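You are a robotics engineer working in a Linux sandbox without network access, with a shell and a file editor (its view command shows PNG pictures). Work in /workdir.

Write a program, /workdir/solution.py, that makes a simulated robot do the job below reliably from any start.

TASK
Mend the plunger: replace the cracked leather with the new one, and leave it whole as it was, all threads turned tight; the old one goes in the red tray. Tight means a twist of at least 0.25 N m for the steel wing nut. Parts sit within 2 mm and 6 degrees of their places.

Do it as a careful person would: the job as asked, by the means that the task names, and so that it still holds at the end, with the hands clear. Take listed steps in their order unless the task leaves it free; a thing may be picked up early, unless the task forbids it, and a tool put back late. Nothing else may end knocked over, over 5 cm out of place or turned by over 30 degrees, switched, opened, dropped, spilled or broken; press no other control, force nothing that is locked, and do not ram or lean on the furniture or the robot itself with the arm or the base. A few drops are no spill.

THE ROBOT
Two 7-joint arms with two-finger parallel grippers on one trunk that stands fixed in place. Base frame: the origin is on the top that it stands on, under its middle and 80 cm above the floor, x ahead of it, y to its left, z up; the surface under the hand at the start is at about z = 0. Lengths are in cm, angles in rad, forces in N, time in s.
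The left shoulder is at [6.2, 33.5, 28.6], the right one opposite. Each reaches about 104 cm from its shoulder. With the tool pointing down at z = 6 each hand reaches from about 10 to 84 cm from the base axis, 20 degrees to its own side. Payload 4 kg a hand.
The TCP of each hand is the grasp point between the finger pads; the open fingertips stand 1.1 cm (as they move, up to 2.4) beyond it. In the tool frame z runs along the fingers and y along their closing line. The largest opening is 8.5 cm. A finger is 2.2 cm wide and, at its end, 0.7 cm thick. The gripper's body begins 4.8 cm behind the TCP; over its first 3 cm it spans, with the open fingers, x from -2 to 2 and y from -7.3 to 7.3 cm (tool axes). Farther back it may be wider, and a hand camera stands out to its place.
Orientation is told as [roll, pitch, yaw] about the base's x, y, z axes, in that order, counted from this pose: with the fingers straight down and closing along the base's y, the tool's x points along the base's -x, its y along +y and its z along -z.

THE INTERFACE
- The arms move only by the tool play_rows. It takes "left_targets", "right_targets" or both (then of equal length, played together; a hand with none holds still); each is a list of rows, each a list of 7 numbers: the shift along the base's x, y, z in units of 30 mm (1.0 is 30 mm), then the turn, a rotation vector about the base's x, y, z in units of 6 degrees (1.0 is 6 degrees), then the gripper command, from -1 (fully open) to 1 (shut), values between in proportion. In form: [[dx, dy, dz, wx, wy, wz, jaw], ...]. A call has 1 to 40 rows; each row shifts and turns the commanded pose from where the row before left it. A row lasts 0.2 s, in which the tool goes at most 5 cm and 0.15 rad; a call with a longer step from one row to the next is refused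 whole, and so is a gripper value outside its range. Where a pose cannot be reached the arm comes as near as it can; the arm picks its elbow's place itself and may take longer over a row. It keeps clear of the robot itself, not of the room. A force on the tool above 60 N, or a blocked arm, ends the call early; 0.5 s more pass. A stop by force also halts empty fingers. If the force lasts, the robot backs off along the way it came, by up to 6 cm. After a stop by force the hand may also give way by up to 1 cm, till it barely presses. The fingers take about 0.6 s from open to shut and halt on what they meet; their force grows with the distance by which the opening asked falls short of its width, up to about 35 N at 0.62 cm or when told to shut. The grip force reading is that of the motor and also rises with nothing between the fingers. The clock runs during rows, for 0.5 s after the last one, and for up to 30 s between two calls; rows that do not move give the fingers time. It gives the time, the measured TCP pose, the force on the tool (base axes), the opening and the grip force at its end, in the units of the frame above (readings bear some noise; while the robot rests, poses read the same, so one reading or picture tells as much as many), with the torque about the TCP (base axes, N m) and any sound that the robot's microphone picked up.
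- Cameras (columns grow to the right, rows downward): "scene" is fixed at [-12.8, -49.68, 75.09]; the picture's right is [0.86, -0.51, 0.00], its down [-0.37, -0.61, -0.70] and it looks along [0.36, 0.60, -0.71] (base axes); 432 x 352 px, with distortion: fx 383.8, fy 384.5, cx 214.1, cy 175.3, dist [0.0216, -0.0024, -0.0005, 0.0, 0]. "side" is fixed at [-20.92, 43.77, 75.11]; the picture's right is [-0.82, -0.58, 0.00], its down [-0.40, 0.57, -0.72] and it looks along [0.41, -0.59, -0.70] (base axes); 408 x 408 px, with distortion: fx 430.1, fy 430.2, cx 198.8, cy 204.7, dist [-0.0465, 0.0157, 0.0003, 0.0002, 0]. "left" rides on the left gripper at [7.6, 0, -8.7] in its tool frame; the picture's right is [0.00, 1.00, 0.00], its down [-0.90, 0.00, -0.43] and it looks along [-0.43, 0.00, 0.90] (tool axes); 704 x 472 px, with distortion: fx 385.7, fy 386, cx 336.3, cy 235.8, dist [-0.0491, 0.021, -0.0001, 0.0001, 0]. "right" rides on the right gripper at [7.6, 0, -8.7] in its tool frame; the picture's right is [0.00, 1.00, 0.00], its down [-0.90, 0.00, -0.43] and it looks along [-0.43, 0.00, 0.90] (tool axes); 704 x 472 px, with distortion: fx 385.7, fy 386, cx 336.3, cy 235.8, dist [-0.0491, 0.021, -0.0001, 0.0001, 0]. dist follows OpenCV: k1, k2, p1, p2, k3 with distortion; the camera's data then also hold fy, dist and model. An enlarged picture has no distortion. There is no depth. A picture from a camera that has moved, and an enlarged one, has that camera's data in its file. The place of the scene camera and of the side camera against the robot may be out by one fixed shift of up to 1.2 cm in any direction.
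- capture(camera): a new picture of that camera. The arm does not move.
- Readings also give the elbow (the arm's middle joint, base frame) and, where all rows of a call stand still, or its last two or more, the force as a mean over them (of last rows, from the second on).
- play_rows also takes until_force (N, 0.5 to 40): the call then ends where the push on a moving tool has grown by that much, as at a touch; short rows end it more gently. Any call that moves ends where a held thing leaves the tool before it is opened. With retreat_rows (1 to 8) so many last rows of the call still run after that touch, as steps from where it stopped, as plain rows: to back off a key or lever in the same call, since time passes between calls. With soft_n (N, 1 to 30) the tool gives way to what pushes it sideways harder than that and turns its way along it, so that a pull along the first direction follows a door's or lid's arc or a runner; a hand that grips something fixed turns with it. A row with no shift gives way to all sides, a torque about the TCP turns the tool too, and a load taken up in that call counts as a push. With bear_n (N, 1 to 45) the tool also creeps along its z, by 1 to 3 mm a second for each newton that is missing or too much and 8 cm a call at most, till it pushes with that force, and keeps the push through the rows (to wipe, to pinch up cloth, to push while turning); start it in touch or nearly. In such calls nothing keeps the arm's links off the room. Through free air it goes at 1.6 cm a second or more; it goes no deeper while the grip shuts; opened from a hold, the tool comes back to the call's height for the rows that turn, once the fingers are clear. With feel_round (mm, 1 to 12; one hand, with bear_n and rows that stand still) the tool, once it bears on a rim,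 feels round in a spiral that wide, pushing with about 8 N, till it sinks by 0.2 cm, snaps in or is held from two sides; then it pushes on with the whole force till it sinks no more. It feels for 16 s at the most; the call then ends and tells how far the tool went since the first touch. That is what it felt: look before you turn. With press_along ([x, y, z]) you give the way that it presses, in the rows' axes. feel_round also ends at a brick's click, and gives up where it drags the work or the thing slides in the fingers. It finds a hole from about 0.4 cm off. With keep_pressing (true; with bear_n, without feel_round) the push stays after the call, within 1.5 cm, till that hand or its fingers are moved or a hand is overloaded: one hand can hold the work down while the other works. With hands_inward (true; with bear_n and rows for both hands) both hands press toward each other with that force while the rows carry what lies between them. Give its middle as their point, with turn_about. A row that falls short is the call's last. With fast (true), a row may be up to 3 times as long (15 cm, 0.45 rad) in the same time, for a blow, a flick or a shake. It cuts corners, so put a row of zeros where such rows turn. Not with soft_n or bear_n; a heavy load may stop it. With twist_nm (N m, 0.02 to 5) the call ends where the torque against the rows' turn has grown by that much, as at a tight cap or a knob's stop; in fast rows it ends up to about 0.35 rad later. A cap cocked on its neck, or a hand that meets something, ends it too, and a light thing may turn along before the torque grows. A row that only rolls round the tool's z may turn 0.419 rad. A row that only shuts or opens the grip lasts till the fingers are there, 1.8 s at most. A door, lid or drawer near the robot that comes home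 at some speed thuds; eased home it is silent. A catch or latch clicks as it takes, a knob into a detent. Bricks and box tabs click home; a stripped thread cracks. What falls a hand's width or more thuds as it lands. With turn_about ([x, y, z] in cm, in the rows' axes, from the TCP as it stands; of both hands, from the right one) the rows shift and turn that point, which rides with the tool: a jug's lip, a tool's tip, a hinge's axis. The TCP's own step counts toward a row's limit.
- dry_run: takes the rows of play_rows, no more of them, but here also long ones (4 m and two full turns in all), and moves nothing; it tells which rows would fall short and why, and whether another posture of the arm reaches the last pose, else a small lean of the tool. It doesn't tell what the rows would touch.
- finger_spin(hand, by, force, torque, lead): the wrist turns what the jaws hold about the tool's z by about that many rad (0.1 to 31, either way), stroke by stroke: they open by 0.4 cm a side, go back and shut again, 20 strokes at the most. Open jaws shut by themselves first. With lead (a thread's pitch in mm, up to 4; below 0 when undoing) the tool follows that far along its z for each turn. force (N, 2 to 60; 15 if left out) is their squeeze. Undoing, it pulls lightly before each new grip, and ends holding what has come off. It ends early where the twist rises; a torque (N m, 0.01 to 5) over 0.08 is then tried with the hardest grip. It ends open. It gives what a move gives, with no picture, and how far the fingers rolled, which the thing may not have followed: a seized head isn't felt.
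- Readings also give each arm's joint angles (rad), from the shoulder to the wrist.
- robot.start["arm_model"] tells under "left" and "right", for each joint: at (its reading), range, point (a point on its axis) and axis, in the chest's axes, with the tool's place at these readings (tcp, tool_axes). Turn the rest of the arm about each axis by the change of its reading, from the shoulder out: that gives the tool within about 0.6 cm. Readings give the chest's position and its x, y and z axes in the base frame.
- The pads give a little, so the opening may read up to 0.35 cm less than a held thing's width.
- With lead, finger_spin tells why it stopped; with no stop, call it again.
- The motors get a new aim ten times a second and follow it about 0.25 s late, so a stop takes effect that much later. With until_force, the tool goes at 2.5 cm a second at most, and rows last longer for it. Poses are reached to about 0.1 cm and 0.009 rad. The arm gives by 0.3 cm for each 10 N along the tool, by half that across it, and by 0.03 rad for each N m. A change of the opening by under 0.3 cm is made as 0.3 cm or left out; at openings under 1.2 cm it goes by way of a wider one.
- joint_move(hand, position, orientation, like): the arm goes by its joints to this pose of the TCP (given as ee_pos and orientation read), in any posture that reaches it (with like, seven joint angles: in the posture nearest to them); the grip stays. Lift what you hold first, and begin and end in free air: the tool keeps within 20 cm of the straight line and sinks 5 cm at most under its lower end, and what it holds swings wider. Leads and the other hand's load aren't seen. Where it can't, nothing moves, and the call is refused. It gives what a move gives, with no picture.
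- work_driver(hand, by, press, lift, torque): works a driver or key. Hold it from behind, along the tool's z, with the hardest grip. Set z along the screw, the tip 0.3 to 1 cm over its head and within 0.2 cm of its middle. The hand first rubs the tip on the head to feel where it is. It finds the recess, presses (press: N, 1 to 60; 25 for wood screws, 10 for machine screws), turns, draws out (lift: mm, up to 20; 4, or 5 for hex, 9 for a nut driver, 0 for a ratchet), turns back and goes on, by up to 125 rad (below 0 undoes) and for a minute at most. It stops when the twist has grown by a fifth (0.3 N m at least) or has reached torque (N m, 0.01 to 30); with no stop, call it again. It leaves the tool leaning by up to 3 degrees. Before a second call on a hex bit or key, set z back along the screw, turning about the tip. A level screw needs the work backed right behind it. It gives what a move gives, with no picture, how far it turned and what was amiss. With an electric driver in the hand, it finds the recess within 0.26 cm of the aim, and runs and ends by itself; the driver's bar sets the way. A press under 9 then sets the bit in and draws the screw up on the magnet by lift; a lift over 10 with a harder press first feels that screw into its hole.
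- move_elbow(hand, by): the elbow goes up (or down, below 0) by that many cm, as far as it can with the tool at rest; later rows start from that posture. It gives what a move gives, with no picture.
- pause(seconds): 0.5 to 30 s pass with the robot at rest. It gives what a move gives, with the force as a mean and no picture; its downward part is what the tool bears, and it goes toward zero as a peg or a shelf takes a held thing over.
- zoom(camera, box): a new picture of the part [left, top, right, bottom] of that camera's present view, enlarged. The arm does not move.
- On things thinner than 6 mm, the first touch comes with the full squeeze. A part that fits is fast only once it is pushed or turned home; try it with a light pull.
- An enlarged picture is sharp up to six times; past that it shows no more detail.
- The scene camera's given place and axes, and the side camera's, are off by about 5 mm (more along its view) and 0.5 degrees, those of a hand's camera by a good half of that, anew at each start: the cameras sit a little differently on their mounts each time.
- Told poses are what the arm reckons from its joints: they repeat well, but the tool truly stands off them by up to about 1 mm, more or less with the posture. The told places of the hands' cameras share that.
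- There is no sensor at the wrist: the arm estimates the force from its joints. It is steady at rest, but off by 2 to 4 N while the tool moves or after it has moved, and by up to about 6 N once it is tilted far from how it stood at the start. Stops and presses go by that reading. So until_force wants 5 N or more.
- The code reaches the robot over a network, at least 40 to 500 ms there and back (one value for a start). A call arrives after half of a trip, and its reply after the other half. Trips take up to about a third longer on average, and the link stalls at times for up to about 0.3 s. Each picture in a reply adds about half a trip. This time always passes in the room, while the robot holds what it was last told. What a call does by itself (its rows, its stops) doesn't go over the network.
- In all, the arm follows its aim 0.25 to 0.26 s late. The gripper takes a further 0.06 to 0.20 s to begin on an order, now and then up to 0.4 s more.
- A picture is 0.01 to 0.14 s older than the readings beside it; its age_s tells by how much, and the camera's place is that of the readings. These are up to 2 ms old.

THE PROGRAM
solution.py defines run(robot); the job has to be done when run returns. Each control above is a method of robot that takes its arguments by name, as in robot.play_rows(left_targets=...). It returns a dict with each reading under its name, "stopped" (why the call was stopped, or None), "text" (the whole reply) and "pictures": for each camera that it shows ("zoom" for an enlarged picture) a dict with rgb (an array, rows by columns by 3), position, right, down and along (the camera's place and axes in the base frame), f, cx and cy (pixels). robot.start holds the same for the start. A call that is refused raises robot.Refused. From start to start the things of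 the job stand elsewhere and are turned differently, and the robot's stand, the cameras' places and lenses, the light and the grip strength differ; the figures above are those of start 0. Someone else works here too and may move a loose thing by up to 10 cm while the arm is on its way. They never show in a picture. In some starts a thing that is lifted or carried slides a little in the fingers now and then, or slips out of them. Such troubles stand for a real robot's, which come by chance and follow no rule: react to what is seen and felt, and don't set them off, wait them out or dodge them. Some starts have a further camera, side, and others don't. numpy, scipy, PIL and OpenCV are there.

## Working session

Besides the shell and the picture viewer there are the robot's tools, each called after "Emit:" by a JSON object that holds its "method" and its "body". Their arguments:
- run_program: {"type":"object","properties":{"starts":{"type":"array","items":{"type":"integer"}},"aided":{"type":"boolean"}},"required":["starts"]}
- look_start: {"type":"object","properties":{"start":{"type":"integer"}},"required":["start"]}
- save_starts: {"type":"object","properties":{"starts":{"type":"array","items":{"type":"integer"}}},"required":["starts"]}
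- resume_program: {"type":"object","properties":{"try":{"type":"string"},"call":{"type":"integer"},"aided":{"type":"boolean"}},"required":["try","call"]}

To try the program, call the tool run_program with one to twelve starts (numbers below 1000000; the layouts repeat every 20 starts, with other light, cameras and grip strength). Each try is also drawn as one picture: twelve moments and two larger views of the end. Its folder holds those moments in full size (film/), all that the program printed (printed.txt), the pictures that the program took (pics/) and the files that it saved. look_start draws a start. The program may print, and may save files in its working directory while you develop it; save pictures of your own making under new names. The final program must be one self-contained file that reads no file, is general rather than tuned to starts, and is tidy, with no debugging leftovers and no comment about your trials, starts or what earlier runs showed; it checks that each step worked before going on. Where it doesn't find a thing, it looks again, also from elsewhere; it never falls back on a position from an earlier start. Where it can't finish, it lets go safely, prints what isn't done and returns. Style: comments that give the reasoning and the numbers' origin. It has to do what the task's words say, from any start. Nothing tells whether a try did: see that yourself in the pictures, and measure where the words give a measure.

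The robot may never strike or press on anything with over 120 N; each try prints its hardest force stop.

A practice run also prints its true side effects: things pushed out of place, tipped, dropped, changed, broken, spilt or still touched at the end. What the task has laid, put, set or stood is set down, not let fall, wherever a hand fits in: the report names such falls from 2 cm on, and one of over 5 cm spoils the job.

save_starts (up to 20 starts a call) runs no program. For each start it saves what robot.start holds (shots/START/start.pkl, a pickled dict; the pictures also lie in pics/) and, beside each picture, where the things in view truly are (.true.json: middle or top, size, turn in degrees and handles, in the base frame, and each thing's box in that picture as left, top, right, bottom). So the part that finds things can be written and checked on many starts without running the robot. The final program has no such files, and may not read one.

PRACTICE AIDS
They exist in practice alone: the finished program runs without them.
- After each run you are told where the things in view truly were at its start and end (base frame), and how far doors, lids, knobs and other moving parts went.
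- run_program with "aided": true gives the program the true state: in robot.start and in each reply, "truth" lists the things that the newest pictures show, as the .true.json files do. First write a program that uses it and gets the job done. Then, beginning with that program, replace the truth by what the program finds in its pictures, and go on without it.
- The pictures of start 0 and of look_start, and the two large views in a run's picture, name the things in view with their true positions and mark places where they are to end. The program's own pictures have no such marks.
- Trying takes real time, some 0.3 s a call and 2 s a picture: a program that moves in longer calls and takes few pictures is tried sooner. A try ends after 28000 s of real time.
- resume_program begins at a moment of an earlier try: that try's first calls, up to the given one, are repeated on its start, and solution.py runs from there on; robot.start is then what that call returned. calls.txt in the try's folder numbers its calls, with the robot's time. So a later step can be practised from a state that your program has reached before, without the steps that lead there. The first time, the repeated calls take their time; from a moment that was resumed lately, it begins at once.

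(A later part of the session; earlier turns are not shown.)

```bash
cd /workdir && cat dev/p3_vision.py dev/p4_arm.py
```

```text
# ---------------------------------------------------------------- pictures

def sample(image, pixels):
    """Bilinear lookup at any array of pixels; zero outside.  remap wants them as a 2-D block."""
    flat = pixels.reshape(-1, 2).astype(np.float32)
    block = np.pad(flat, ((0, 1024 - len(flat) % 1024), (0, 0))).reshape(-1, 1024, 2)
    values = cv2.remap(image, block, None, cv2.INTER_LINEAR).reshape(-1, *image.shape[2:])
    return values[:len(flat)].reshape(*pixels.shape[:-1], *image.shape[2:])


def edge_map(rgb):
    """Thin colour edges, as vectors at twice their direction's angle (so that the side that
    is lighter doesn't matter).  Their length saturates at 1 a few times above the picture's
    own grain: tan leather on wood then counts as much as brass on black, in any light."""
    lab = cv2.cvtColor(cv2.GaussianBlur(rgb.astype(np.float32) / 255, (0, 0), 1.0), cv2.COLOR_RGB2Lab)
    dv, du = np.gradient(lab, axis=(0, 1))
    cosine, sine = (du * du - dv * dv).sum(2), 2 * (du * dv).sum(2)
    strength, double = np.sqrt(np.hypot(cosine, sine)), np.arctan2(sine, cosine)
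    height, width = strength.shape
    pixels = np.dstack(np.meshgrid(np.arange(width), np.arange(height)))
    across = np.dstack([np.cos(double / 2), np.sin(double / 2)])
    ahead, behind = sample(strength, pixels + across), sample(strength, pixels - across)
    grain = np.median(strength)
    crest = (strength > ahead) & (strength >= behind) & (strength > 1.5 * grain)
    peak, ahead, behind, double = strength[crest], ahead[crest], behind[crest], double[crest]
    # A parabola through the three values gives the crest between the pixels.
    exact = pixels[crest] + across[crest] * (0.5 * (ahead - behind) / (2 * peak - ahead - behind))[:, None]
    vectors = np.c_[np.cos(double), np.sin(double)] * (peak ** 2 / (peak ** 2 + (3 * grain) ** 2))[:, None]
    edges = np.zeros((height, width, 2), np.float32)
    for corner in np.ndindex(2, 2):
        cell = np.floor(exact).astype(int) + corner
        share = (1 - np.abs(exact - cell)).prod(1)
        np.add.at(edges, (cell[:, 1].clip(0, height - 1), cell[:, 0].clip(0, width - 1)),
                  vectors * share[:, None])
    return edges


class View:
    """An undistorted picture of the hand's camera, with the tool's pose at that moment."""

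    def __init__(self, picture, tool, opening, mount):
        self.rgb, self.tool, self.opening = picture["rgb"], tool, opening
        self.f, self.centre = picture["f"], np.array([picture["cx"], picture["cy"]])
        self.told_eye = np.array(picture["position"], float)
        self.told_axes = np.array([picture["right"], picture["down"], picture["along"]], float).T
        self.edges, self.blurred = edge_map(self.rgb), {}
        self.smooth = cv2.GaussianBlur(self.rgb.astype(np.float32), (0, 0), 1.5)
        self.set_mount(mount)

    def set_mount(self, mount):
        """mount: the camera's shift and turn from its told place, in the tool's axes."""
        self.eye = self.told_eye + self.tool.R @ mount[:3]
        self.axes = turn(self.tool.R @ mount[3:]) @ self.told_axes

    def project(self, points):
        q = (points - self.eye) @ self.axes
        return self.centre + self.f * q[..., :2] / np.maximum(q[..., 2:], 0.1)

    def scale(self, point):
        """Pixels to the cm at that point."""
        return self.f / np.linalg.norm(point - self.eye)

    def outline(self, points, tangents):
        """Pixels of edge points and the edges' normals there."""
        pixels = self.project(points)
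        along = self.project(points + 0.01 * tangents) - pixels
        along /= np.linalg.norm(along, axis=-1, keepdims=True) + 1e-12
        return pixels, along[..., ::-1] * [-1, 1]

    def support(self, pixels, normals, blur):
        """1 on a clear edge of that direction, falling off over blur pixels; 0 on average in clutter."""
        if blur not in self.blurred:
            self.blurred[blur] = cv2.GaussianBlur(self.edges, (0, 0), blur) * np.float32(2.507 * blur)
        found = sample(self.blurred[blur], pixels)
        nu, nv = normals[..., 0], normals[..., 1]
        return np.minimum(found[..., 0] * (nu * nu - nv * nv) + found[..., 1] * 2 * nu * nv, 1.2)

    def sees(self, points, others=()):
        """Which points lie in the picture, hidden neither by a finger nor by the other things."""
        pixels = self.project(points)
        seen = ((pixels > 2) & (pixels < np.array(self.rgb.shape[1::-1]) - 3)).all(-1)
        eye, sight = (self.eye - self.tool.p) @ self.tool.R, (points - self.eye) @ self.tool.R
        for x in np.linspace(-1.15, 1.15, 7):       # slices through the 2.2 cm wide fingers
            share = (x - eye[0]) / np.minimum(sight[..., 0], -1e-6)
            outward = np.abs(eye[1] + share * sight[..., 1]) - self.opening / 2
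            back = fingertip(self.opening) - eye[2] - share * sight[..., 2]
            # A finger is 0.7 cm thick at its end, and its links spread out from there.
            seen &= ~((share < 1) & (back > -0.1) & (outward > 0) & (outward < 0.85 + 0.55 * back))
        for other in others:
            seen &= ~other.hides(self.eye, points)
        return seen

    def hue(self, points):
        """log(red / green) and log(blue / green), which shade and exposure hardly change."""
        logs = np.log(sample(self.smooth, self.project(points)) + 10)
        return logs[..., [0, 2]] - logs[..., 1:2]


def rate(support, normals):
    """A score from the support of a model's edges.  Edges of four directions are rated apart
    and all must do well, so that a straight rim nearby cannot pass for a part seen edge-on."""
    weights = np.cos(np.arctan2(normals[:, 1:], normals[:, :1]) - np.arange(4) * np.pi / 4) ** 6
    return np.sqrt((support @ weights / (weights.sum(0) + 1)).clip(0)).mean(-1) ** 2


def match(view, shape, middles, turns, step, others=()):
    """How well a shape matches, for each turn and each place of its middle (a grid of that step).
    Edges are blurred by half a step, so that none falls between two places."""
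    scores = np.zeros((len(turns), len(middles)))
    # Within a 10 cm tile the shape shows much the same edges.
    tiles = (middles[:, :2] - middles[:, :2].min(0)) // 10 @ [100, 1]
    for tile in np.unique(tiles):
        places = middles[tiles == tile]
        centre = places.mean(0)
        blur = round(max(1.0, 0.5 * step * view.scale(centre)), 1)
        shifts = ((places - centre) @ view.axes).astype(np.float32)[:, None]
        for index, R in enumerate(turns):
            model, some = Placed.about(shape, centre, R), slice(None, None, 1 + len(shape.points) // 150)
            points, tangents = model.points[some], model.tangents[some]
            shown = ~np.any([thing.hides(view.eye, points) for thing in (model, *others)], 0)
            _, normals = view.outline(points[shown], tangents[shown])
            q = shifts + ((points[shown] - view.eye) @ view.axes).astype(np.float32)
            support = view.support(view.centre + view.f * q[..., :2] / q[..., 2:].clip(0.1), normals, blur)
            scores[index, tiles == tile] = rate(support, normals)
    return scores


def search(view, shape, middles, turns, step, others=()):
    """Yields the matches from the best one down, each 2 cm at least from those before."""
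    scores = match(view, shape, middles, turns, step, others)
    best = scores.max(0)
    while best.max() >= 0:
        i = best.argmax()
        yield Placed.about(shape, middles[i], turns[scores[:, i].argmax()], best[i])
        best[apart(middles, middles[i]) < 2] = -1


def pull_to_edges(outlines, slack, blurs):
    """Gauss-Newton on the edge support.  outlines(x) gives (view, pixels, normals) for each
    view; x starts at zero and is held there by priors as wide as slack.  Returns x and
    the score."""
    x, prior = np.zeros(len(slack)), np.asarray(slack, float) ** -2
    for blur in blurs:
        for _ in range(5):
            now = outlines(x)
            slopes = np.array([np.concatenate([((moved[1] - pixels) * normals).sum(1) / 1e-4
                                               for (_, pixels, normals), moved in zip(now, outlines(x + nudge))])
                               for nudge in 1e-4 * np.eye(len(x))])
            behind, weight, ahead = (np.concatenate([view.support(pixels + side * normals, normals, blur).clip(0)
                                                     for view, pixels, normals in now]) for side in (-0.5, 0, 0.5))
            # Neighbouring points share their errors, so four of them count as one.
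            x += np.linalg.solve((slopes * weight) @ slopes.T / (4 * blur ** 2) + np.diag(prior),
                                 slopes @ (ahead - behind) / 4 - prior * x)
    return x, rate(weight, np.vstack([normals for _, _, normals in now]))


def fit(view, guess, shift, tilt, others=(), squash=0.0):
    """Refines a guess that is right to about 1.5 mm.  shift (cm along x, y, z) and tilt (degrees)
    say how far it may be out; squash, how oval the jaws may have pressed it."""
    facing = ~guess.hides(view.eye, guess.points)
    shown = facing & view.sees(guess.points, others)
    if shown.sum() < 20:
        return Placed(guess.shape, guess.p, guess.R)
    arms, tangents = guess.points[shown] - guess.middle, guess.tangents[shown]
    closing = view.tool.R[:, 1]
    crosswise = np.cross(closing, guess.axis)

    def outlines(x):
        change = turn(guess.R @ x[3:6]) @ (np.eye(3) - x[6] * np.outer(closing, closing)
                                           + x[7] * np.outer(crosswise, crosswise))
        return [(view, *view.outline(guess.middle + x[:3] + arms @ change.T, tangents @ change.T))]

    twist = 0 if guess.shape.round else max(tilt, 5)
    slack = np.r_[shift, np.radians([tilt, tilt, twist]), squash, squash / 4] + 1e-5
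    scale = view.scale(guess.middle)
    x, score = pull_to_edges(outlines, slack, [round(max(1.0, cm * scale), 1) for cm in (0.07, 0.04, 0.022)])
    # The few edges of a thing that is mostly hidden would fit almost anywhere, and count for less.
    return Placed.about(guess.shape, guess.middle + x[:3], turn(guess.R @ x[3:6]) @ guess.R,
                        score * min(1, shown.sum() / facing.sum() / 0.6))


def calibrate(views, rough):
    """The plunger's axis and the camera's true mount, from views with the hand turned to
    several sides: an error in the mount turns with the hand, while the plunger stays."""
    middles = rough + PLUNGER.middle + grid(around(1.4, 0.1), around(1.4, 0.1), [0])
    apparent = np.concatenate([next(search(view, PLUNGER, middles, [np.eye(3)], 0.1)).p[:2] for view in views])
    system = np.vstack([np.c_[np.eye(2), -view.tool.R[:2, :2]] for view in views])
    first = np.linalg.lstsq(system, apparent, rcond=None)[0]
    start = np.r_[first, 0, 0, 0, 0]
    plunger = Placed(PLUNGER, [*first[:2], 0])
    shown = []
    for view in views:
        view.set_mount(start[2:])
        shown.append(view.sees(plunger.points, [plunger]))

    def outlines(x):
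        for view in views:
            view.set_mount(start[2:] + x[2:])
        return [(view, *view.outline(plunger.points[s] + [*x[:2], 0], plunger.tangents[s]))
                for view, s in zip(views, shown)]

    # The mount is out by about 3 mm and 0.3 degrees, says the robot's description.
    x, score = pull_to_edges(outlines, [0.3, 0.3, 0.3, 0.3, 0.4, 0.005, 0.005, 0.005], (8, 6, 4, 3, 2, 1.5))
    return plunger.p + [*x[:2], 0], start[2:] + x[2:], score


# ---------------------------------------------------------------- the bench and the arm

class Bench:
    """The top seen from above, in 2.5 mm cells, each with the hue that it first and last showed."""

    STEP = 0.25
    XS, YS = np.arange(-8, 36, STEP), np.arange(-42, 42, STEP)

    def __init__(self):
        self.cells = grid(self.XS, self.YS, [0]).reshape(len(self.XS), len(self.YS), 3)
        self.hue = np.full((len(self.XS), len(self.YS), 2), np.nan)
        self.first, self.wood = self.hue.copy(), None

    def update(self, view, others):
        # Under a flat line of sight, tall things would cover too much of the top.
        seen = view.sees(self.cells, others) & (apart(self.cells, view.eye) < 1.3 * view.eye[2])
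        self.hue[seen] = cv2.medianBlur(view.hue(self.cells)[..., [0, 1, 1]].copy(), 3)[seen][:, :2]
        self.first = np.where(np.isnan(self.first), self.hue, self.first)
        if self.wood is None:
            self.wood = np.median(self.hue[seen], axis=0)       # most of the first view is wood
        # Wood strays by 0.1 at most from its hue, but a lamp's sheen pales it by up to 40 %.
        pale = np.clip(self.hue @ self.wood / (self.wood @ self.wood), 0.6, 1.0)
        self.bare = np.linalg.norm(self.hue - pale[..., None] * self.wood, axis=-1) < 0.17
        self.red = self.hue[..., 0] - self.wood[0] > 0.4
        self.green = self.hue[..., 0] - self.wood[0] < -0.55
        self.clutter = ~(self.bare | self.red | self.green | np.isnan(self.hue[..., 0]))

    def distance_to(self, mask):
        """For each cell, how far the nearest cell of the mask is."""
        return np.minimum(cv2.distanceTransform((~mask).astype(np.uint8), cv2.DIST_L2, 5) * self.STEP, 50)

    def look_up(self, table, points):
        i = np.rint((points[..., 0] - self.XS[0]) / self.STEP).astype(int).clip(0, len(self.XS) - 1)
        j = np.rint((points[..., 1] - self.YS[0]) / self.STEP).astype(int).clip(0, len(self.YS) - 1)
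        return table[i, j]


SHOULDER = np.array([6.2, -33.5, 28.6])
# The robot's own post, its foot and the two arms' columns, as (x, y, radius, top).
ROBOT = [(0, 0, 1.7, 200), (0, 0, 5.0, 9), (6.2, -33.5, 4.8, 36), (6.2, 33.5, 4.8, 36)]


def hand_balls(opening):
    """Balls (x, y, z, radius, in the tool's axes) that enclose fingers, links, camera and wrist."""
    tip, half = fingertip(opening), opening / 2
    balls = [(0, 0, -8.5, 4.0), (-4.5, 0, -7, 3.0), (7.8, 0, -9.8, 2.8)]
    balls += [(0, 0, z, 4.7) for z in (-13, -18, -23, -27, -31)]
    for side in (1, -1):
        balls += [(x, side * (half + 0.35), tip - 0.5, 0.5) for x in (-0.6, 0.6)]
        balls += [(0, side * (half + 0.6), tip - 2.3, 1.2), (0, side * (half + 0.9), tip - 4.6, 1.5),
                  (0, side * (half / 2 + 3.1), -5.8, 2.1), (5.5, side * 2.3, -14, 2.5)]
    return np.array(balls)


def comfortable(pose):
    """The elbow folds no further than to bring the wrist, 31 cm behind the TCP, within about
    25 cm of the shoulder; and the last joint rolls some 146 degrees either way from its middle."""
    wrist = pose.p - 31 * pose.R[:, 2] - SHOULDER
    return np.linalg.norm(wrist) > 25.5 and abs(pose.yaw - (bearing(wrist) - 155)) <= 146


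class Arm:
    """Moves one hand to absolute poses.  Rows count from the commanded pose, which the robot
    does not tell, so it is kept here as aim."""

    def __init__(self, robot, side):
        self.robot, self.side = robot, side
        self.aim = Pose([0, 0, 0], 0)
        self.read(robot.start)
        self.aim, self.asked = self.pose, self.opening
        self.mount = np.zeros(6)
        picture = robot.start["pictures"][side]
        self.frame = np.array(picture["rgb"].shape[1::-1])
        self.f, self.centre = picture["f"], np.array([picture["cx"], picture["cy"]])
        self.eye = (picture["position"] - self.pose.p) @ self.pose.R
        self.axes = self.pose.R.T @ np.array([picture["right"], picture["down"], picture["along"]]).T

    def read(self, reply):
        R = Rotation.from_euler("xyz", reply[self.side + "_orientation"]).as_matrix() @ FINGERS_DOWN
        self.pose = Pose.from_axes(reply[self.side + "_ee_pos"], R, self.aim.yaw)
        self.opening = reply[self.side + "_opening"]
        self.force = np.array(reply[self.side + "_force"])
        self.twist = reply[self.side + "_wrist_torque"][2]

    def rows(self, path):
        """Rows for (pose, opening) pairs, and the pose at which they end.  Shifts are given in
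        whole 0.1 mm and turns in whole mrad, as finer ones get lost; the rest is carried over."""
        p, R, rows = self.aim.p, self.aim.R, []
        for pose, opening in path:
            shift = np.round(pose.p - p, 2)
            rotvec = np.round(Rotation.from_matrix(pose.R @ R.T).as_rotvec(), 3)
            p, R = p + shift, turn(rotvec) @ R
            rows.append(np.r_[shift / 3, np.degrees(rotvec) / 6, np.clip(1 - opening / 4.25, -1, 1)].tolist())
        return {self.side + "_targets": rows}, Pose.from_axes(p, R, path[-1][0].yaw)

    def move(self, *way, step=3.0, roll=22.0, rest=0, **options):
        """Goes through poses and openings (plain numbers) in turn; returns why it was stopped, if it was."""
        path, pose, opening = [], self.aim, self.asked
        for goal in way:
            if isinstance(goal, Pose):
                path += [(between, opening) for between in pose.steps_to(goal, step, roll)]
                pose = goal
            else:
                opening = goal
                path.append((pose, opening))
        path += [(pose, opening)] * rest
        for first in range(0, len(path), 40):
            piece, start = path[first:first + 40], self.aim
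            rows, end = self.rows(piece)
            try:
                reply = self.robot.play_rows(**rows, **options)
            except self.robot.Refused as why:
                raise Trouble(f"a move was refused ({why})") from why
            self.aim, self.asked = end, piece[-1][1]
            self.read(reply)
            if reply["stopped"]:
                # The reply says whether the command now lies on the rows' line or at the measured pose.
                line = end.p - start.p
                if "line" in reply["stopped"] and np.linalg.norm(line) > 0.3:
                    self.aim = start.toward(end, (self.pose.p - start.p) @ line / (line @ line))
                else:
                    nearest = min((pose for pose, _ in piece), key=lambda pose: np.linalg.norm(
                        pose.p - self.pose.p) + np.linalg.norm(pose.R - self.pose.R))
                    self.aim = self.pose = Pose.from_axes(self.pose.p, self.pose.R, nearest.yaw)
                return reply["stopped"]
        return None

    def miss(self):
        """How far the hand is off its aim, in cm; a turn counts as at 10 cm from the TCP."""
        return np.linalg.norm(self.pose.p - self.aim.p) + 7 * np.linalg.norm(self.pose.R - self.aim.R)

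    def can_reach(self, way):
        path, pose = [], self.aim
        for goal in way:
            path += [(between, self.asked) for between in
                     (pose.toward(goal, share) for share in (0.25, 0.5, 0.75, 1.0))]
            pose = goal
        try:
            return "every row is in reach" in self.robot.dry_run(**self.rows(path)[0])["text"]
        except self.robot.Refused:
            return False

    def look(self, point=None, radius=None):
        """The whole view, or that much round a point, enlarged.  Either comes without distortion."""
        middle, half = self.frame / 2, self.frame / 2
        if point is not None:
            q = ((point - self.pose.p) @ self.pose.R - self.eye) @ self.axes
            depth = max(q[2], 1.0)
            half = half * np.clip(self.f * radius / depth / half[1], 1 / 6, 1)    # sharp up to six times
            middle = np.clip(self.centre + self.f * q[:2] / depth, half, self.frame - half)
        reply = self.robot.zoom(camera=self.side, box=[int(x) for x in (*(middle - half), *(middle + half))])
        return View(reply["pictures"]["zoom"], self.pose, self.opening, self.mount)
```

```bash
cd /workdir && sed -n 1,380p dev/p5_job.py
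```

```text
# ---------------------------------------------------------------- the job

# The hand starts high over the bench and works below the tall presses that stand at its far side.
HIGH, FAR_SIDE = 42.0, 34.0
# From these the camera overlooks the bench between the robot and the presses.
OVERLOOKS = [Pose(p, yaw) for p, yaw in (([22, -5, 32], -180), ([14, -12, 32], -180), ([18, 14, 32], -180),
                                         ([22, -16, 32], -120), ([20, 8, 32], -90), ([8, -14, 34], -150))]
SEEN = 0.45         # share of its edges that a thing shows: 0.6 to 0.9 if it is there, under 0.35 if not
CLUTTER_TOP = 4.2   # no loose thing near the plunger is taller
PLATE_TOP = 1.0     # the plunger's green plate with its bolts
STEEPEST = 50       # a part goes on the rod only if held within so many degrees of the tool's axis
# The task asks for 0.25 N m, and the wrist's reading is off by up to 0.2 N m.
TIGHT = 0.65
YAWS = np.arange(-240, 106, 15)


class Job:
    def __init__(self, robot):
        self.robot, self.arm, self.bench = robot, Arm(robot, "right"), Bench()
        cup_rests = [(0, 0), (180, 0), (25, 0), (90, 0)]
        self.nut = Part("wing nut", NUT, STEEL, NUT_SEAT, [NUT_HUB, NUT_WING_TIPS, NUT_FACES],
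                        [(0, 0), (90, 0), (90, 20), (90, -20)])
        self.spreader = Part("spreader", SPREADER, BRASS, SPREADER_SEAT, [SPREADER_HUB, SPREADER_DISC],
                             [(0, 0), (116, 0), (180, 0), (25, 0)])
        self.old = Part("cracked leather", LEATHER, GREY, LEATHER_SEAT, [LEATHER_WALL], cup_rests)
        self.new = Part("new leather", LEATHER, TAN, LEATHER_SEAT, [LEATHER_WALL], cup_rests)
        self.parts = [self.nut, self.spreader, self.old, self.new]
        self.axis = self.tray = None        # foot of the plunger's axis; the tray, as Placed
        self.stroke = None                  # the yaws between which the hand turns the nut
        self.held = self.grip = None        # the part in the fingers, and how it was taken
        self.in_hand = None                 # that part as Placed in the tool's axes
        self.held_at = 0.0                  # the opening at which it was taken

    # ------------------------------------------------------------ room and routes

    def on_rod(self, part):
        return part.place is not None and apart(part.place.p, self.axis) < 0.3 \
            and part.place.tilt < 20 and part.seat - 0.3 < part.place.p[2] < ROD_TOP

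    def obstacles(self, but=None):
        """Standing cylinders that the hand must avoid, and how far each cell of the bench is from the
        green plate and from clutter.  To fetch or mount a part (but), it may go close round the rod."""
        pillars, clutter = list(ROBOT), self.bench.clutter.copy()
        if self.axis is not None:
            pillars += [(*self.axis[:2], 3.0, 3.4), *Placed(ROD, self.axis).pillars()]    # stem with set screw, rod
            if but is None:
                pillars.append((*self.axis[:2], 2.9, 12.0))
        if self.tray is not None:
            pillars += [(x, y, 0.15, TRAY_RIM) for x, y, _ in self.tray.points[::2]]
        for part in self.parts:
            if part.place is not None:
                clutter &= apart(self.bench.cells, part.place.middle) > part.shape.size + 0.8
                pillars += [] if part is but else part.place.pillars()
        return np.array(pillars), self.bench.distance_to(self.bench.green), self.bench.distance_to(clutter)

    def clearance(self, pose, opening, obstacles, load=False):
        """The hand's least distance from what it must not touch (with load, also that of what it holds),
        and the fingers' from clutter, most of which is far flatter than it is taken to be."""
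        balls, (pillars, to_plate, to_clutter) = hand_balls(opening), obstacles
        if load and self.held:
            balls = np.vstack([balls, np.pad(self.in_hand.points[::6], ((0, 0), (0, 1)))])
        centres, radii = pose.p + balls[:, :3] @ pose.R.T, balls[:, 3:]
        heights = centres[:, 2:]
        if (heights - radii).min() < -0.05:
            return -1, -1

        def gaps(beside, above):
            return (np.where((beside > 0) & (above > 0), np.hypot(beside, above), np.maximum(beside, above))
                    - radii).min(1)

        clutter = gaps(self.bench.look_up(to_clutter, centres)[:, None], heights - CLUTTER_TOP)
        return min(gaps(apart(centres[:, None], pillars[:, :3]) - pillars[:, 2], heights - pillars[:, 3]).min(),
                   gaps(self.bench.look_up(to_plate, centres)[:, None], heights - PLATE_TOP).min(),
                   gaps(FAR_SIDE - centres[:, :1], heights - (HIGH - 6)).min(),
                   clutter[balls[:, 2] < -4].min()), clutter.min()

    def route(self, goal, opening):
        """Up, across and down to the goal, as low and as straight as is clear; None if there is no such way."""
        start, obstacles = self.arm.aim, self.obstacles()
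        for rise, bend in ((0, 0), (3, 0), (3, 6), (8, 0), (8, 6), (14, 0), (14, 10), (20, 0), (20, 10)):
            z = min(max(start.p[2], goal.p[2]) + rise, max(start.p[2], 35))
            middle = start.toward(goal, 0.5).level(z)
            middle = middle.at(middle.p + [bend, 0, 0])
            # Last comes a way with the hand upright over the middle of the bench, where it can turn freely.
            for between in ([middle], [Pose([23, 2, z], start.yaw), Pose([23, 2, z], goal.yaw)])[:1 + (rise > 8)]:
                way = [start.level(z), *between, goal.level(z), goal]
                across = [pose for a, b in zip(way, way[1:-1]) for pose in a.steps_to(b, 2.0)]
                if all(comfortable(pose) and min(self.clearance(pose, opening, obstacles, load=True)) > 0.3
                       for pose in across) and self.arm.can_reach(way):
                    return way
        return None

    def choose(self, options, opening):
        """The cheapest of the options (cost, the poses to be at, anything else) that the arm
        can reach, and the way to its first pose."""
        for _, poses, *more in sorted(options, key=lambda option: option[0])[:40]:
            way = self.route(poses[0], opening)
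            if way and self.arm.can_reach(way + poses[1:]):
                return way, poses, *more
        raise Trouble("the hand finds no clear way there")

    def move(self, *way, **options):
        """Moves; tells whether the touch or twist that was asked for ended the move."""
        stopped = self.arm.move(*way, **options)
        if self.held and self.arm.opening < max(self.held_at - 0.4, self.grip.squeeze + 0.12):
            part, self.held = self.held, None
            part.fell = True
            raise Trouble(f"the {part.name} slipped out of the fingers")
        if stopped and not {"until_force", "twist_nm"} & set(options):
            raise Trouble(stopped)
        return bool(stopped)

    def follow(self, way, opening=None):
        """A move through free air, at whose end the hand must be where it was sent."""
        if not way:
            raise Trouble("the hand finds no clear way there")
        self.move(*([] if opening is None else [opening]), *way)
        if self.arm.miss() > 1.5:
            raise Trouble("the arm fell short of its pose")
        if self.arm.miss() > 0.3:       # more than the arm's own 1 mm and 0.009 rad: the aim has drifted
            self.arm.aim = self.arm.pose
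            self.move(way[-1])

    def go(self, goal, opening):
        self.follow(self.route(goal, opening), opening)

    def centre(self, target, point=(0, 0, 0), within=0.06):
        """Brings a point of the tool right over the target.  A move leaves up to 1 mm, and
        such small ones overshoot, so only half of what is missing is asked for."""
        for _ in range(3):
            error = (target - self.arm.pose.p - self.arm.pose.R @ point) * [1, 1, 0]
            if np.linalg.norm(error) < within:
                break
            self.move(self.arm.aim.at(self.arm.aim.p + error * (0.5 if np.linalg.norm(error) < 0.15 else 1)))

    # ------------------------------------------------------------ looking

    def carried(self, pose=None):
        """The held part in the base frame, with the hand as it is or at that pose."""
        pose = pose or self.arm.pose
        return Placed(self.held.shape, pose.p + pose.R @ self.in_hand.p, pose.R @ self.in_hand.R)

    def in_the_way(self, but=None):
        """The things that may hide a part: the rod and what is on it or in the hand."""
        things = [Placed(ROD, self.axis)] + [part.place for part in self.parts
                                             if part is not but and self.on_rod(part)]
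        return things + ([self.carried()] if self.held and self.held is not but else [])

    def survey(self):
        view = self.arm.look()
        others = [] if self.axis is None else [Placed(PLUNGER_BULK, self.axis)]
        if self.held:
            load = self.carried()
            others.append(Placed(Shape(circles=[(load.shape.size, z) for z in (-2, 2)],
                                       rings=[(0, load.shape.size, -2, 2)]), load.middle))
        self.bench.update(view, others)
        return view

    def overlooks(self, here=True):
        """Whole views of the bench: from where the hand is, then from one overlook after another."""
        if here:
            yield self.survey()
        for pose in OVERLOOKS:
            way = self.route(pose, self.arm.asked if self.held else 0.0)
            if way:
                self.follow(way, None if self.held else 0.0)    # shut fingers hide the least
                yield self.survey()

    def has_its_colour(self, part, view, place):
        body = place.p + part.shape.body @ place.R.T
        hues = view.hue(body[view.sees(body, self.in_the_way(part))]) - self.bench.wood
        return part.matches(hues).sum() > part.colour.share * len(hues)

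    def accept(self, part, view, found, least=SEEN):
        """The fit, if it is good and of the part's colour.  Depth is the least sure thing in a
        picture, so a part that seems sunk in the bench is drawn up the line of sight."""
        if found.score < least or not self.has_its_colour(part, view, found):
            return None
        sight = (view.eye - found.middle) / (view.eye - found.middle)[2]
        return Placed(part.shape, found.p + sight * max(0, -found.bottom), found.R, found.score)

    def inspect(self, part, guess):
        """A close look for the part within 1 cm of the guess: its place, or None if it is not there."""
        view, others = self.arm.look(guess.middle, part.shape.size + 1.2), self.in_the_way(part)
        middles = guess.middle + grid(around(1.0, 0.1), around(1.0, 0.1), [0])
        rough = next(search(view, part.shape, middles, part.turns(guess.R, 90 if guess.tilt < 10 else 15), 0.1, others))
        # Most likely it stands just as guessed; else it leans, or lies on something.
        level = fit(view, rough, (0.15, 0.15, 0.03), 0.5, others)
        free = fit(view, fit(view, rough, (0.3, 0.3, 0.5), 10, others), (0.3, 0.3, 0.5), 10, others)
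        return self.accept(part, view, free if free.score > level.score + 0.05 or guess.tilt > 5 else level)

    def inspect_fallen(self, part, middle, reach):
        """A close look for the part within that reach, however it is turned.  So many fits
        are tried that the best of them has to be well above chance."""
        view, others = self.arm.look(middle, part.shape.size + reach), self.in_the_way(part)
        middles, turns = middle + grid(around(reach, 0.2), around(reach, 0.2), [0]), part.all_turns()
        scores, fits = match(view, part.shape, middles, turns, 0.26, others), []
        for index in np.argsort(-scores.max(1))[:50]:
            rough = Placed.about(part.shape, middles[scores[index].argmax()], turns[index])
            for _ in range(3):
                rough = fit(view, rough, (0.4, 0.4, 0.6), 10, others)
            fits.append(rough)
        fits.sort(key=lambda place: -place.score)
        return next(filter(None, (self.accept(part, view, place, SEEN + 0.05) for place in fits[:10])), None)

    def inspect_rod(self, part):
        """A close look for the part at any height on the rod."""
        view, others = self.arm.look(self.axis + UP * (part.seat + ROD_TOP + 1.5) / 2, 4.0), self.in_the_way(part)
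        middles = self.axis + part.shape.middle + grid(around(0.1, 0.1), around(0.1, 0.1),
                                                       np.arange(part.seat, ROD_TOP, 0.1))
        rough = next(search(view, part.shape, middles, part.turns(np.eye(3)), 0.1, others))
        return self.accept(part, view, fit(view, rough, (0.1, 0.1, 0.1), 2, others))

    def inspect_hand(self):
        """Looks how the held part sits: it may have slid or swung between the pads."""
        part, expected, tool = self.held, self.carried(), self.arm.pose.R
        view, others = self.arm.look(expected.middle, part.shape.size + 0.8), self.in_the_way(part)
        middles = expected.middle + grid(around(1.5, 0.1), around(0.2, 0.2), around(1.5, 0.1)) @ tool.T
        swung = [turn(tool[:, 1] * np.radians(a)) @ expected.R for a in around(48, 4)]
        spun = [turn(tool[:, 2] * np.radians(a)) @ expected.R for a in around(45, 7.5)]
        guesses = [expected] + [next(search(view, part.shape, middles, turns, 0.1, others)) for turns in (swung, spun)]
        found = max((fit(view, guess, (0.15, 0.15, 0.15), 2.5, others, squash=0.06 if part.shape is LEATHER else 0)
                     for guess in guesses), key=lambda place: place.score)
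        if found.score < SEEN:
            found = self.inspect_fallen(part, expected.middle, 1.0)
        if found is None:
            raise Trouble(f"the {part.name} cannot be made out in the fingers")
        self.in_hand = Placed(part.shape, (found.p - self.arm.pose.p) @ tool, tool.T @ found.R)
        return found

    def guesses(self, part, view):
        """The likeliest places of the part in a whole view."""
        cells = self.bench.cells + UP
        coloured = part.matches(view.hue(cells) - self.bench.wood) & view.sees(cells, self.in_the_way(part))
        marked = cv2.blur(coloured.astype(np.float32), (9, 9)) > 0.6 * part.colour.share     # over 2 x 2 cm
        for other in self.parts:
            if other is not part and other.place is not None and not self.on_rod(other):
                marked &= apart(cells, other.place.middle) > 2
        # Where that colour is new, it is most likely the part's; elsewhere it may be a daisy's or a bolt's.
        new = self.bench.distance_to(part.matches(self.bench.first - self.bench.wood)) > 1
        guesses = []
        for region in (marked & new, marked & ~new):
            found = []
            for rest in (part.rests if part.fell else part.rests[:1]) if region.any() else []:
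                height = -Placed.about(part.shape, np.zeros(3), rest).bottom
                found += islice(search(view, part.shape, self.bench.cells[region] + UP * height,
                                       part.turns(rest, step=15), Bench.STEP), 3)
            found.sort(key=lambda guess: -guess.score)
            guesses += [guess for i, guess in enumerate(found) if guess.score > 0.15
                        and all(apart(guess.middle, better.middle) > 1.5 for better in found[:i])][:3]
        return guesses

    def find(self, part):
        """Searches rod and bench for the part; after a fall, also the top of the plunger."""
        def looks():
            for view in self.overlooks():
                shows_rod = view.sees(self.axis[None] + UP * 10)[0]
                if shows_rod and (part is not self.new or part.fell):
                    yield self.inspect_rod(part)
                for guess in self.guesses(part, view):
                    yield self.inspect_fallen(part, guess.middle, 1.4) if part.fell else self.inspect(part, guess)
                if shows_rod and part.fell:
                    yield self.inspect_fallen(part, self.axis + UP * 9, 2.6)

        part.place = next(filter(None, looks()), None)
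        if part.place is None:
            raise GiveUp(f"the {part.name} is nowhere to be seen")

    def find_tray(self):
        for view in self.overlooks():
            places = self.bench.cells[self.bench.red & (self.bench.distance_to(~self.bench.red) > 1)]
            if self.tray is not None:       # a held leather may hide its middle
                places = np.vstack([places, self.tray.p + grid(around(1, 0.25), around(1, 0.25), [0])])
            if len(places):
                others = self.in_the_way()
                turns = [spin(a) for a in range(0, 180, 5)]
                rough = next(search(view, TRAY, places + TRAY.middle, turns, Bench.STEP, others))
                found = fit(view, rough, (0.3, 0.3, 0), 0, others)
                if found.score > SEEN:
                    self.tray = found
                    return
        raise GiveUp("the red tray is nowhere to be seen")

    def find_plunger(self):
        """Finds it by its green base, then circles it to learn its axis and the camera's mount."""
        for view in self.overlooks(here=False):
            places = self.bench.cells[self.bench.distance_to(self.bench.green) < 3]
            if len(places) == 0:
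                continue
            rough = next(search(view, PLUNGER, places + PLUNGER.middle, [np.eye(3)], Bench.STEP))
            if rough.score < 0.3:
                continue
            self.axis = rough.p
            low, high = self.choose_stroke()
            views = [self.arm.look(self.axis + UP * 9, 4.5)]
            for yaw, z in ((low + 30, 22), (low, 15.5), (low + 60, 15.5), (high, 15.5), (high - 60, 15.5)):
                self.go(Pose(self.axis + UP * z, yaw), 7.0)
                views.append(self.arm.look(self.axis + UP * 9, 4.5))
            axis, mount, score = calibrate(views, self.axis)
            if score > SEEN:
                self.axis, self.arm.mount = axis, mount
                for part in (self.old, self.spreader):
                    part.place = Placed(part.shape, axis + UP * part.seat)
                return
        raise GiveUp("the plunger is nowhere to be seen")

    def choose_stroke(self):
        """Half a turn of the hand round the rod, as near the wrist's middle as the camera's
        room beside the robot's post allows."""
        obstacles = (np.array(ROBOT), *self.obstacles()[1:])
        for low in range(-180, -221, -10):
            poses = [Pose(self.axis + UP * 12.3, yaw) for yaw in range(low, low + 181, 10)]
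            if all(self.clearance(pose, 6.0, obstacles)[0] > 2.0 for pose in poses):
                break
        self.stroke = low, low + 180
        return self.stroke

    # ------------------------------------------------------------ taking and setting down

    def upward(self, part, axis, tool):
        """The end of the part that is to point up; the cracked leather may lie either way."""
        return -axis if part is self.old and axis @ tool[:, 2] > 0 else axis

    def stances(self, place, grip):
        """Tool poses that close along one of the grip's lines, pitched about it.  The pads'
        friction forgives a line that is 10 degrees off, so the jaws stay level that far."""
        contact = place.p + place.axis * grip.height
        for line in np.array(grip.lines) @ place.R.T:
            slope, yaw = 90 - angle_between(line, UP), (bearing(line) - 90) % 360
            if abs(slope) < 45:
                for turns, pitch, _ in grid([0, -360], around(70, 5), [0]):
                    pose = Pose.leaning(contact, yaw + turns, slope - np.clip(slope, -10, 10), pitch)
                    if comfortable(pose):
                        yield pose

    def grasps(self, part):
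        """Ways to take the part where it lies, with their costs.  Best is a tool along the part's axis."""
        place, obstacles = part.place, self.obstacles(but=part)
        floor = 0.0 if self.on_rod(part) else max(place.bottom, TRAY_FLOOR * self.is_in_tray(part))
        # After a miss, chance has a say in the costs, so that the same way is not tried for ever.
        dice = np.random.default_rng(part.misses)
        for rank, grip in enumerate(part.grips):
            tip = fingertip(grip.width)
            corners = grid([-1.1, 1.1], [-grip.width / 2 - 0.5, grip.width / 2 + 0.5], [tip])
            for pose in self.stances(place, grip):
                pose = pose.at(pose.p - pose.R[:, 2] * (tip - grip.depth))
                # The fingertips' corners stay 2 mm off the spreader's disc and 1 mm off the bench.
                if grip.shoulder:
                    lowest = ((pose.p + corners @ pose.R.T - place.p) @ place.axis).min()
                    pose = pose.at(pose.p + place.axis * np.clip(grip.shoulder + 0.2 - lowest, 0, 0.6))
                pose = pose.up(max(0, floor + 0.1 - (pose.p + corners @ pose.R.T)[:, 2].min()))
                # The jaws must meet the part at this grip's width: 1.5 mm inside the pads, and nowhere sooner.
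                q = (place.points - pose.p) @ pose.R
                outside = np.maximum(np.abs(q[:, 0]) - 1.1, q[:, 2] - tip)
                widths = [np.ptp(q[outside < margin, 1]) for margin in (-0.15, 0.1) if (outside < margin).any()]
                if len(widths) < 2 or np.abs(np.array(widths) - grip.width).max() > 0.3:
                    continue
                room, to_clutter = self.clearance(pose, grip.opening, obstacles)
                if room < 0.1:
                    continue
                top = self.upward(part, place.axis, pose.R) @ pose.R
                skew = angle_between(top, -UP)
                # To stand the part up, the hand can lean 65 degrees with its camera above, else 45.
                left = max(0, skew - (0 if grip is NUT_FACES else 65 if top[0] > 0 else 45))
                # The wings are best square to the fingers, and out of their way.
                wings = 0 if part.shape.round else 1 - np.abs(place.R[:, 0] @ pose.R[:, :2]).max()
                cost = skew / 12 + left / 10 + 2 * rank + 20 * wings + abs(pose.yaw + 110) / 150 \
                    - min(room, 1.5) - 2 * min(to_clutter, 1.0) + 2 * part.misses * dice.random()
                back = UP - pose.R[:, 1] * pose.R[2, 1]     # upward, but between the jaws
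                hover = pose.level(ROD_TOP + 4.5) if self.on_rod(part) else pose.at(pose.p + 8 * back)
                yield cost, [hover, pose], grip

    def take(self, part):
        """Takes the part, looking again from above it and once more with the fingers round it."""
        for _ in range(4):
            planned, options = part.place, list(self.grasps(part))
            if not self.on_rod(part) and (not options or part.misses % 4 == 3):
                return self.drag(part)
```

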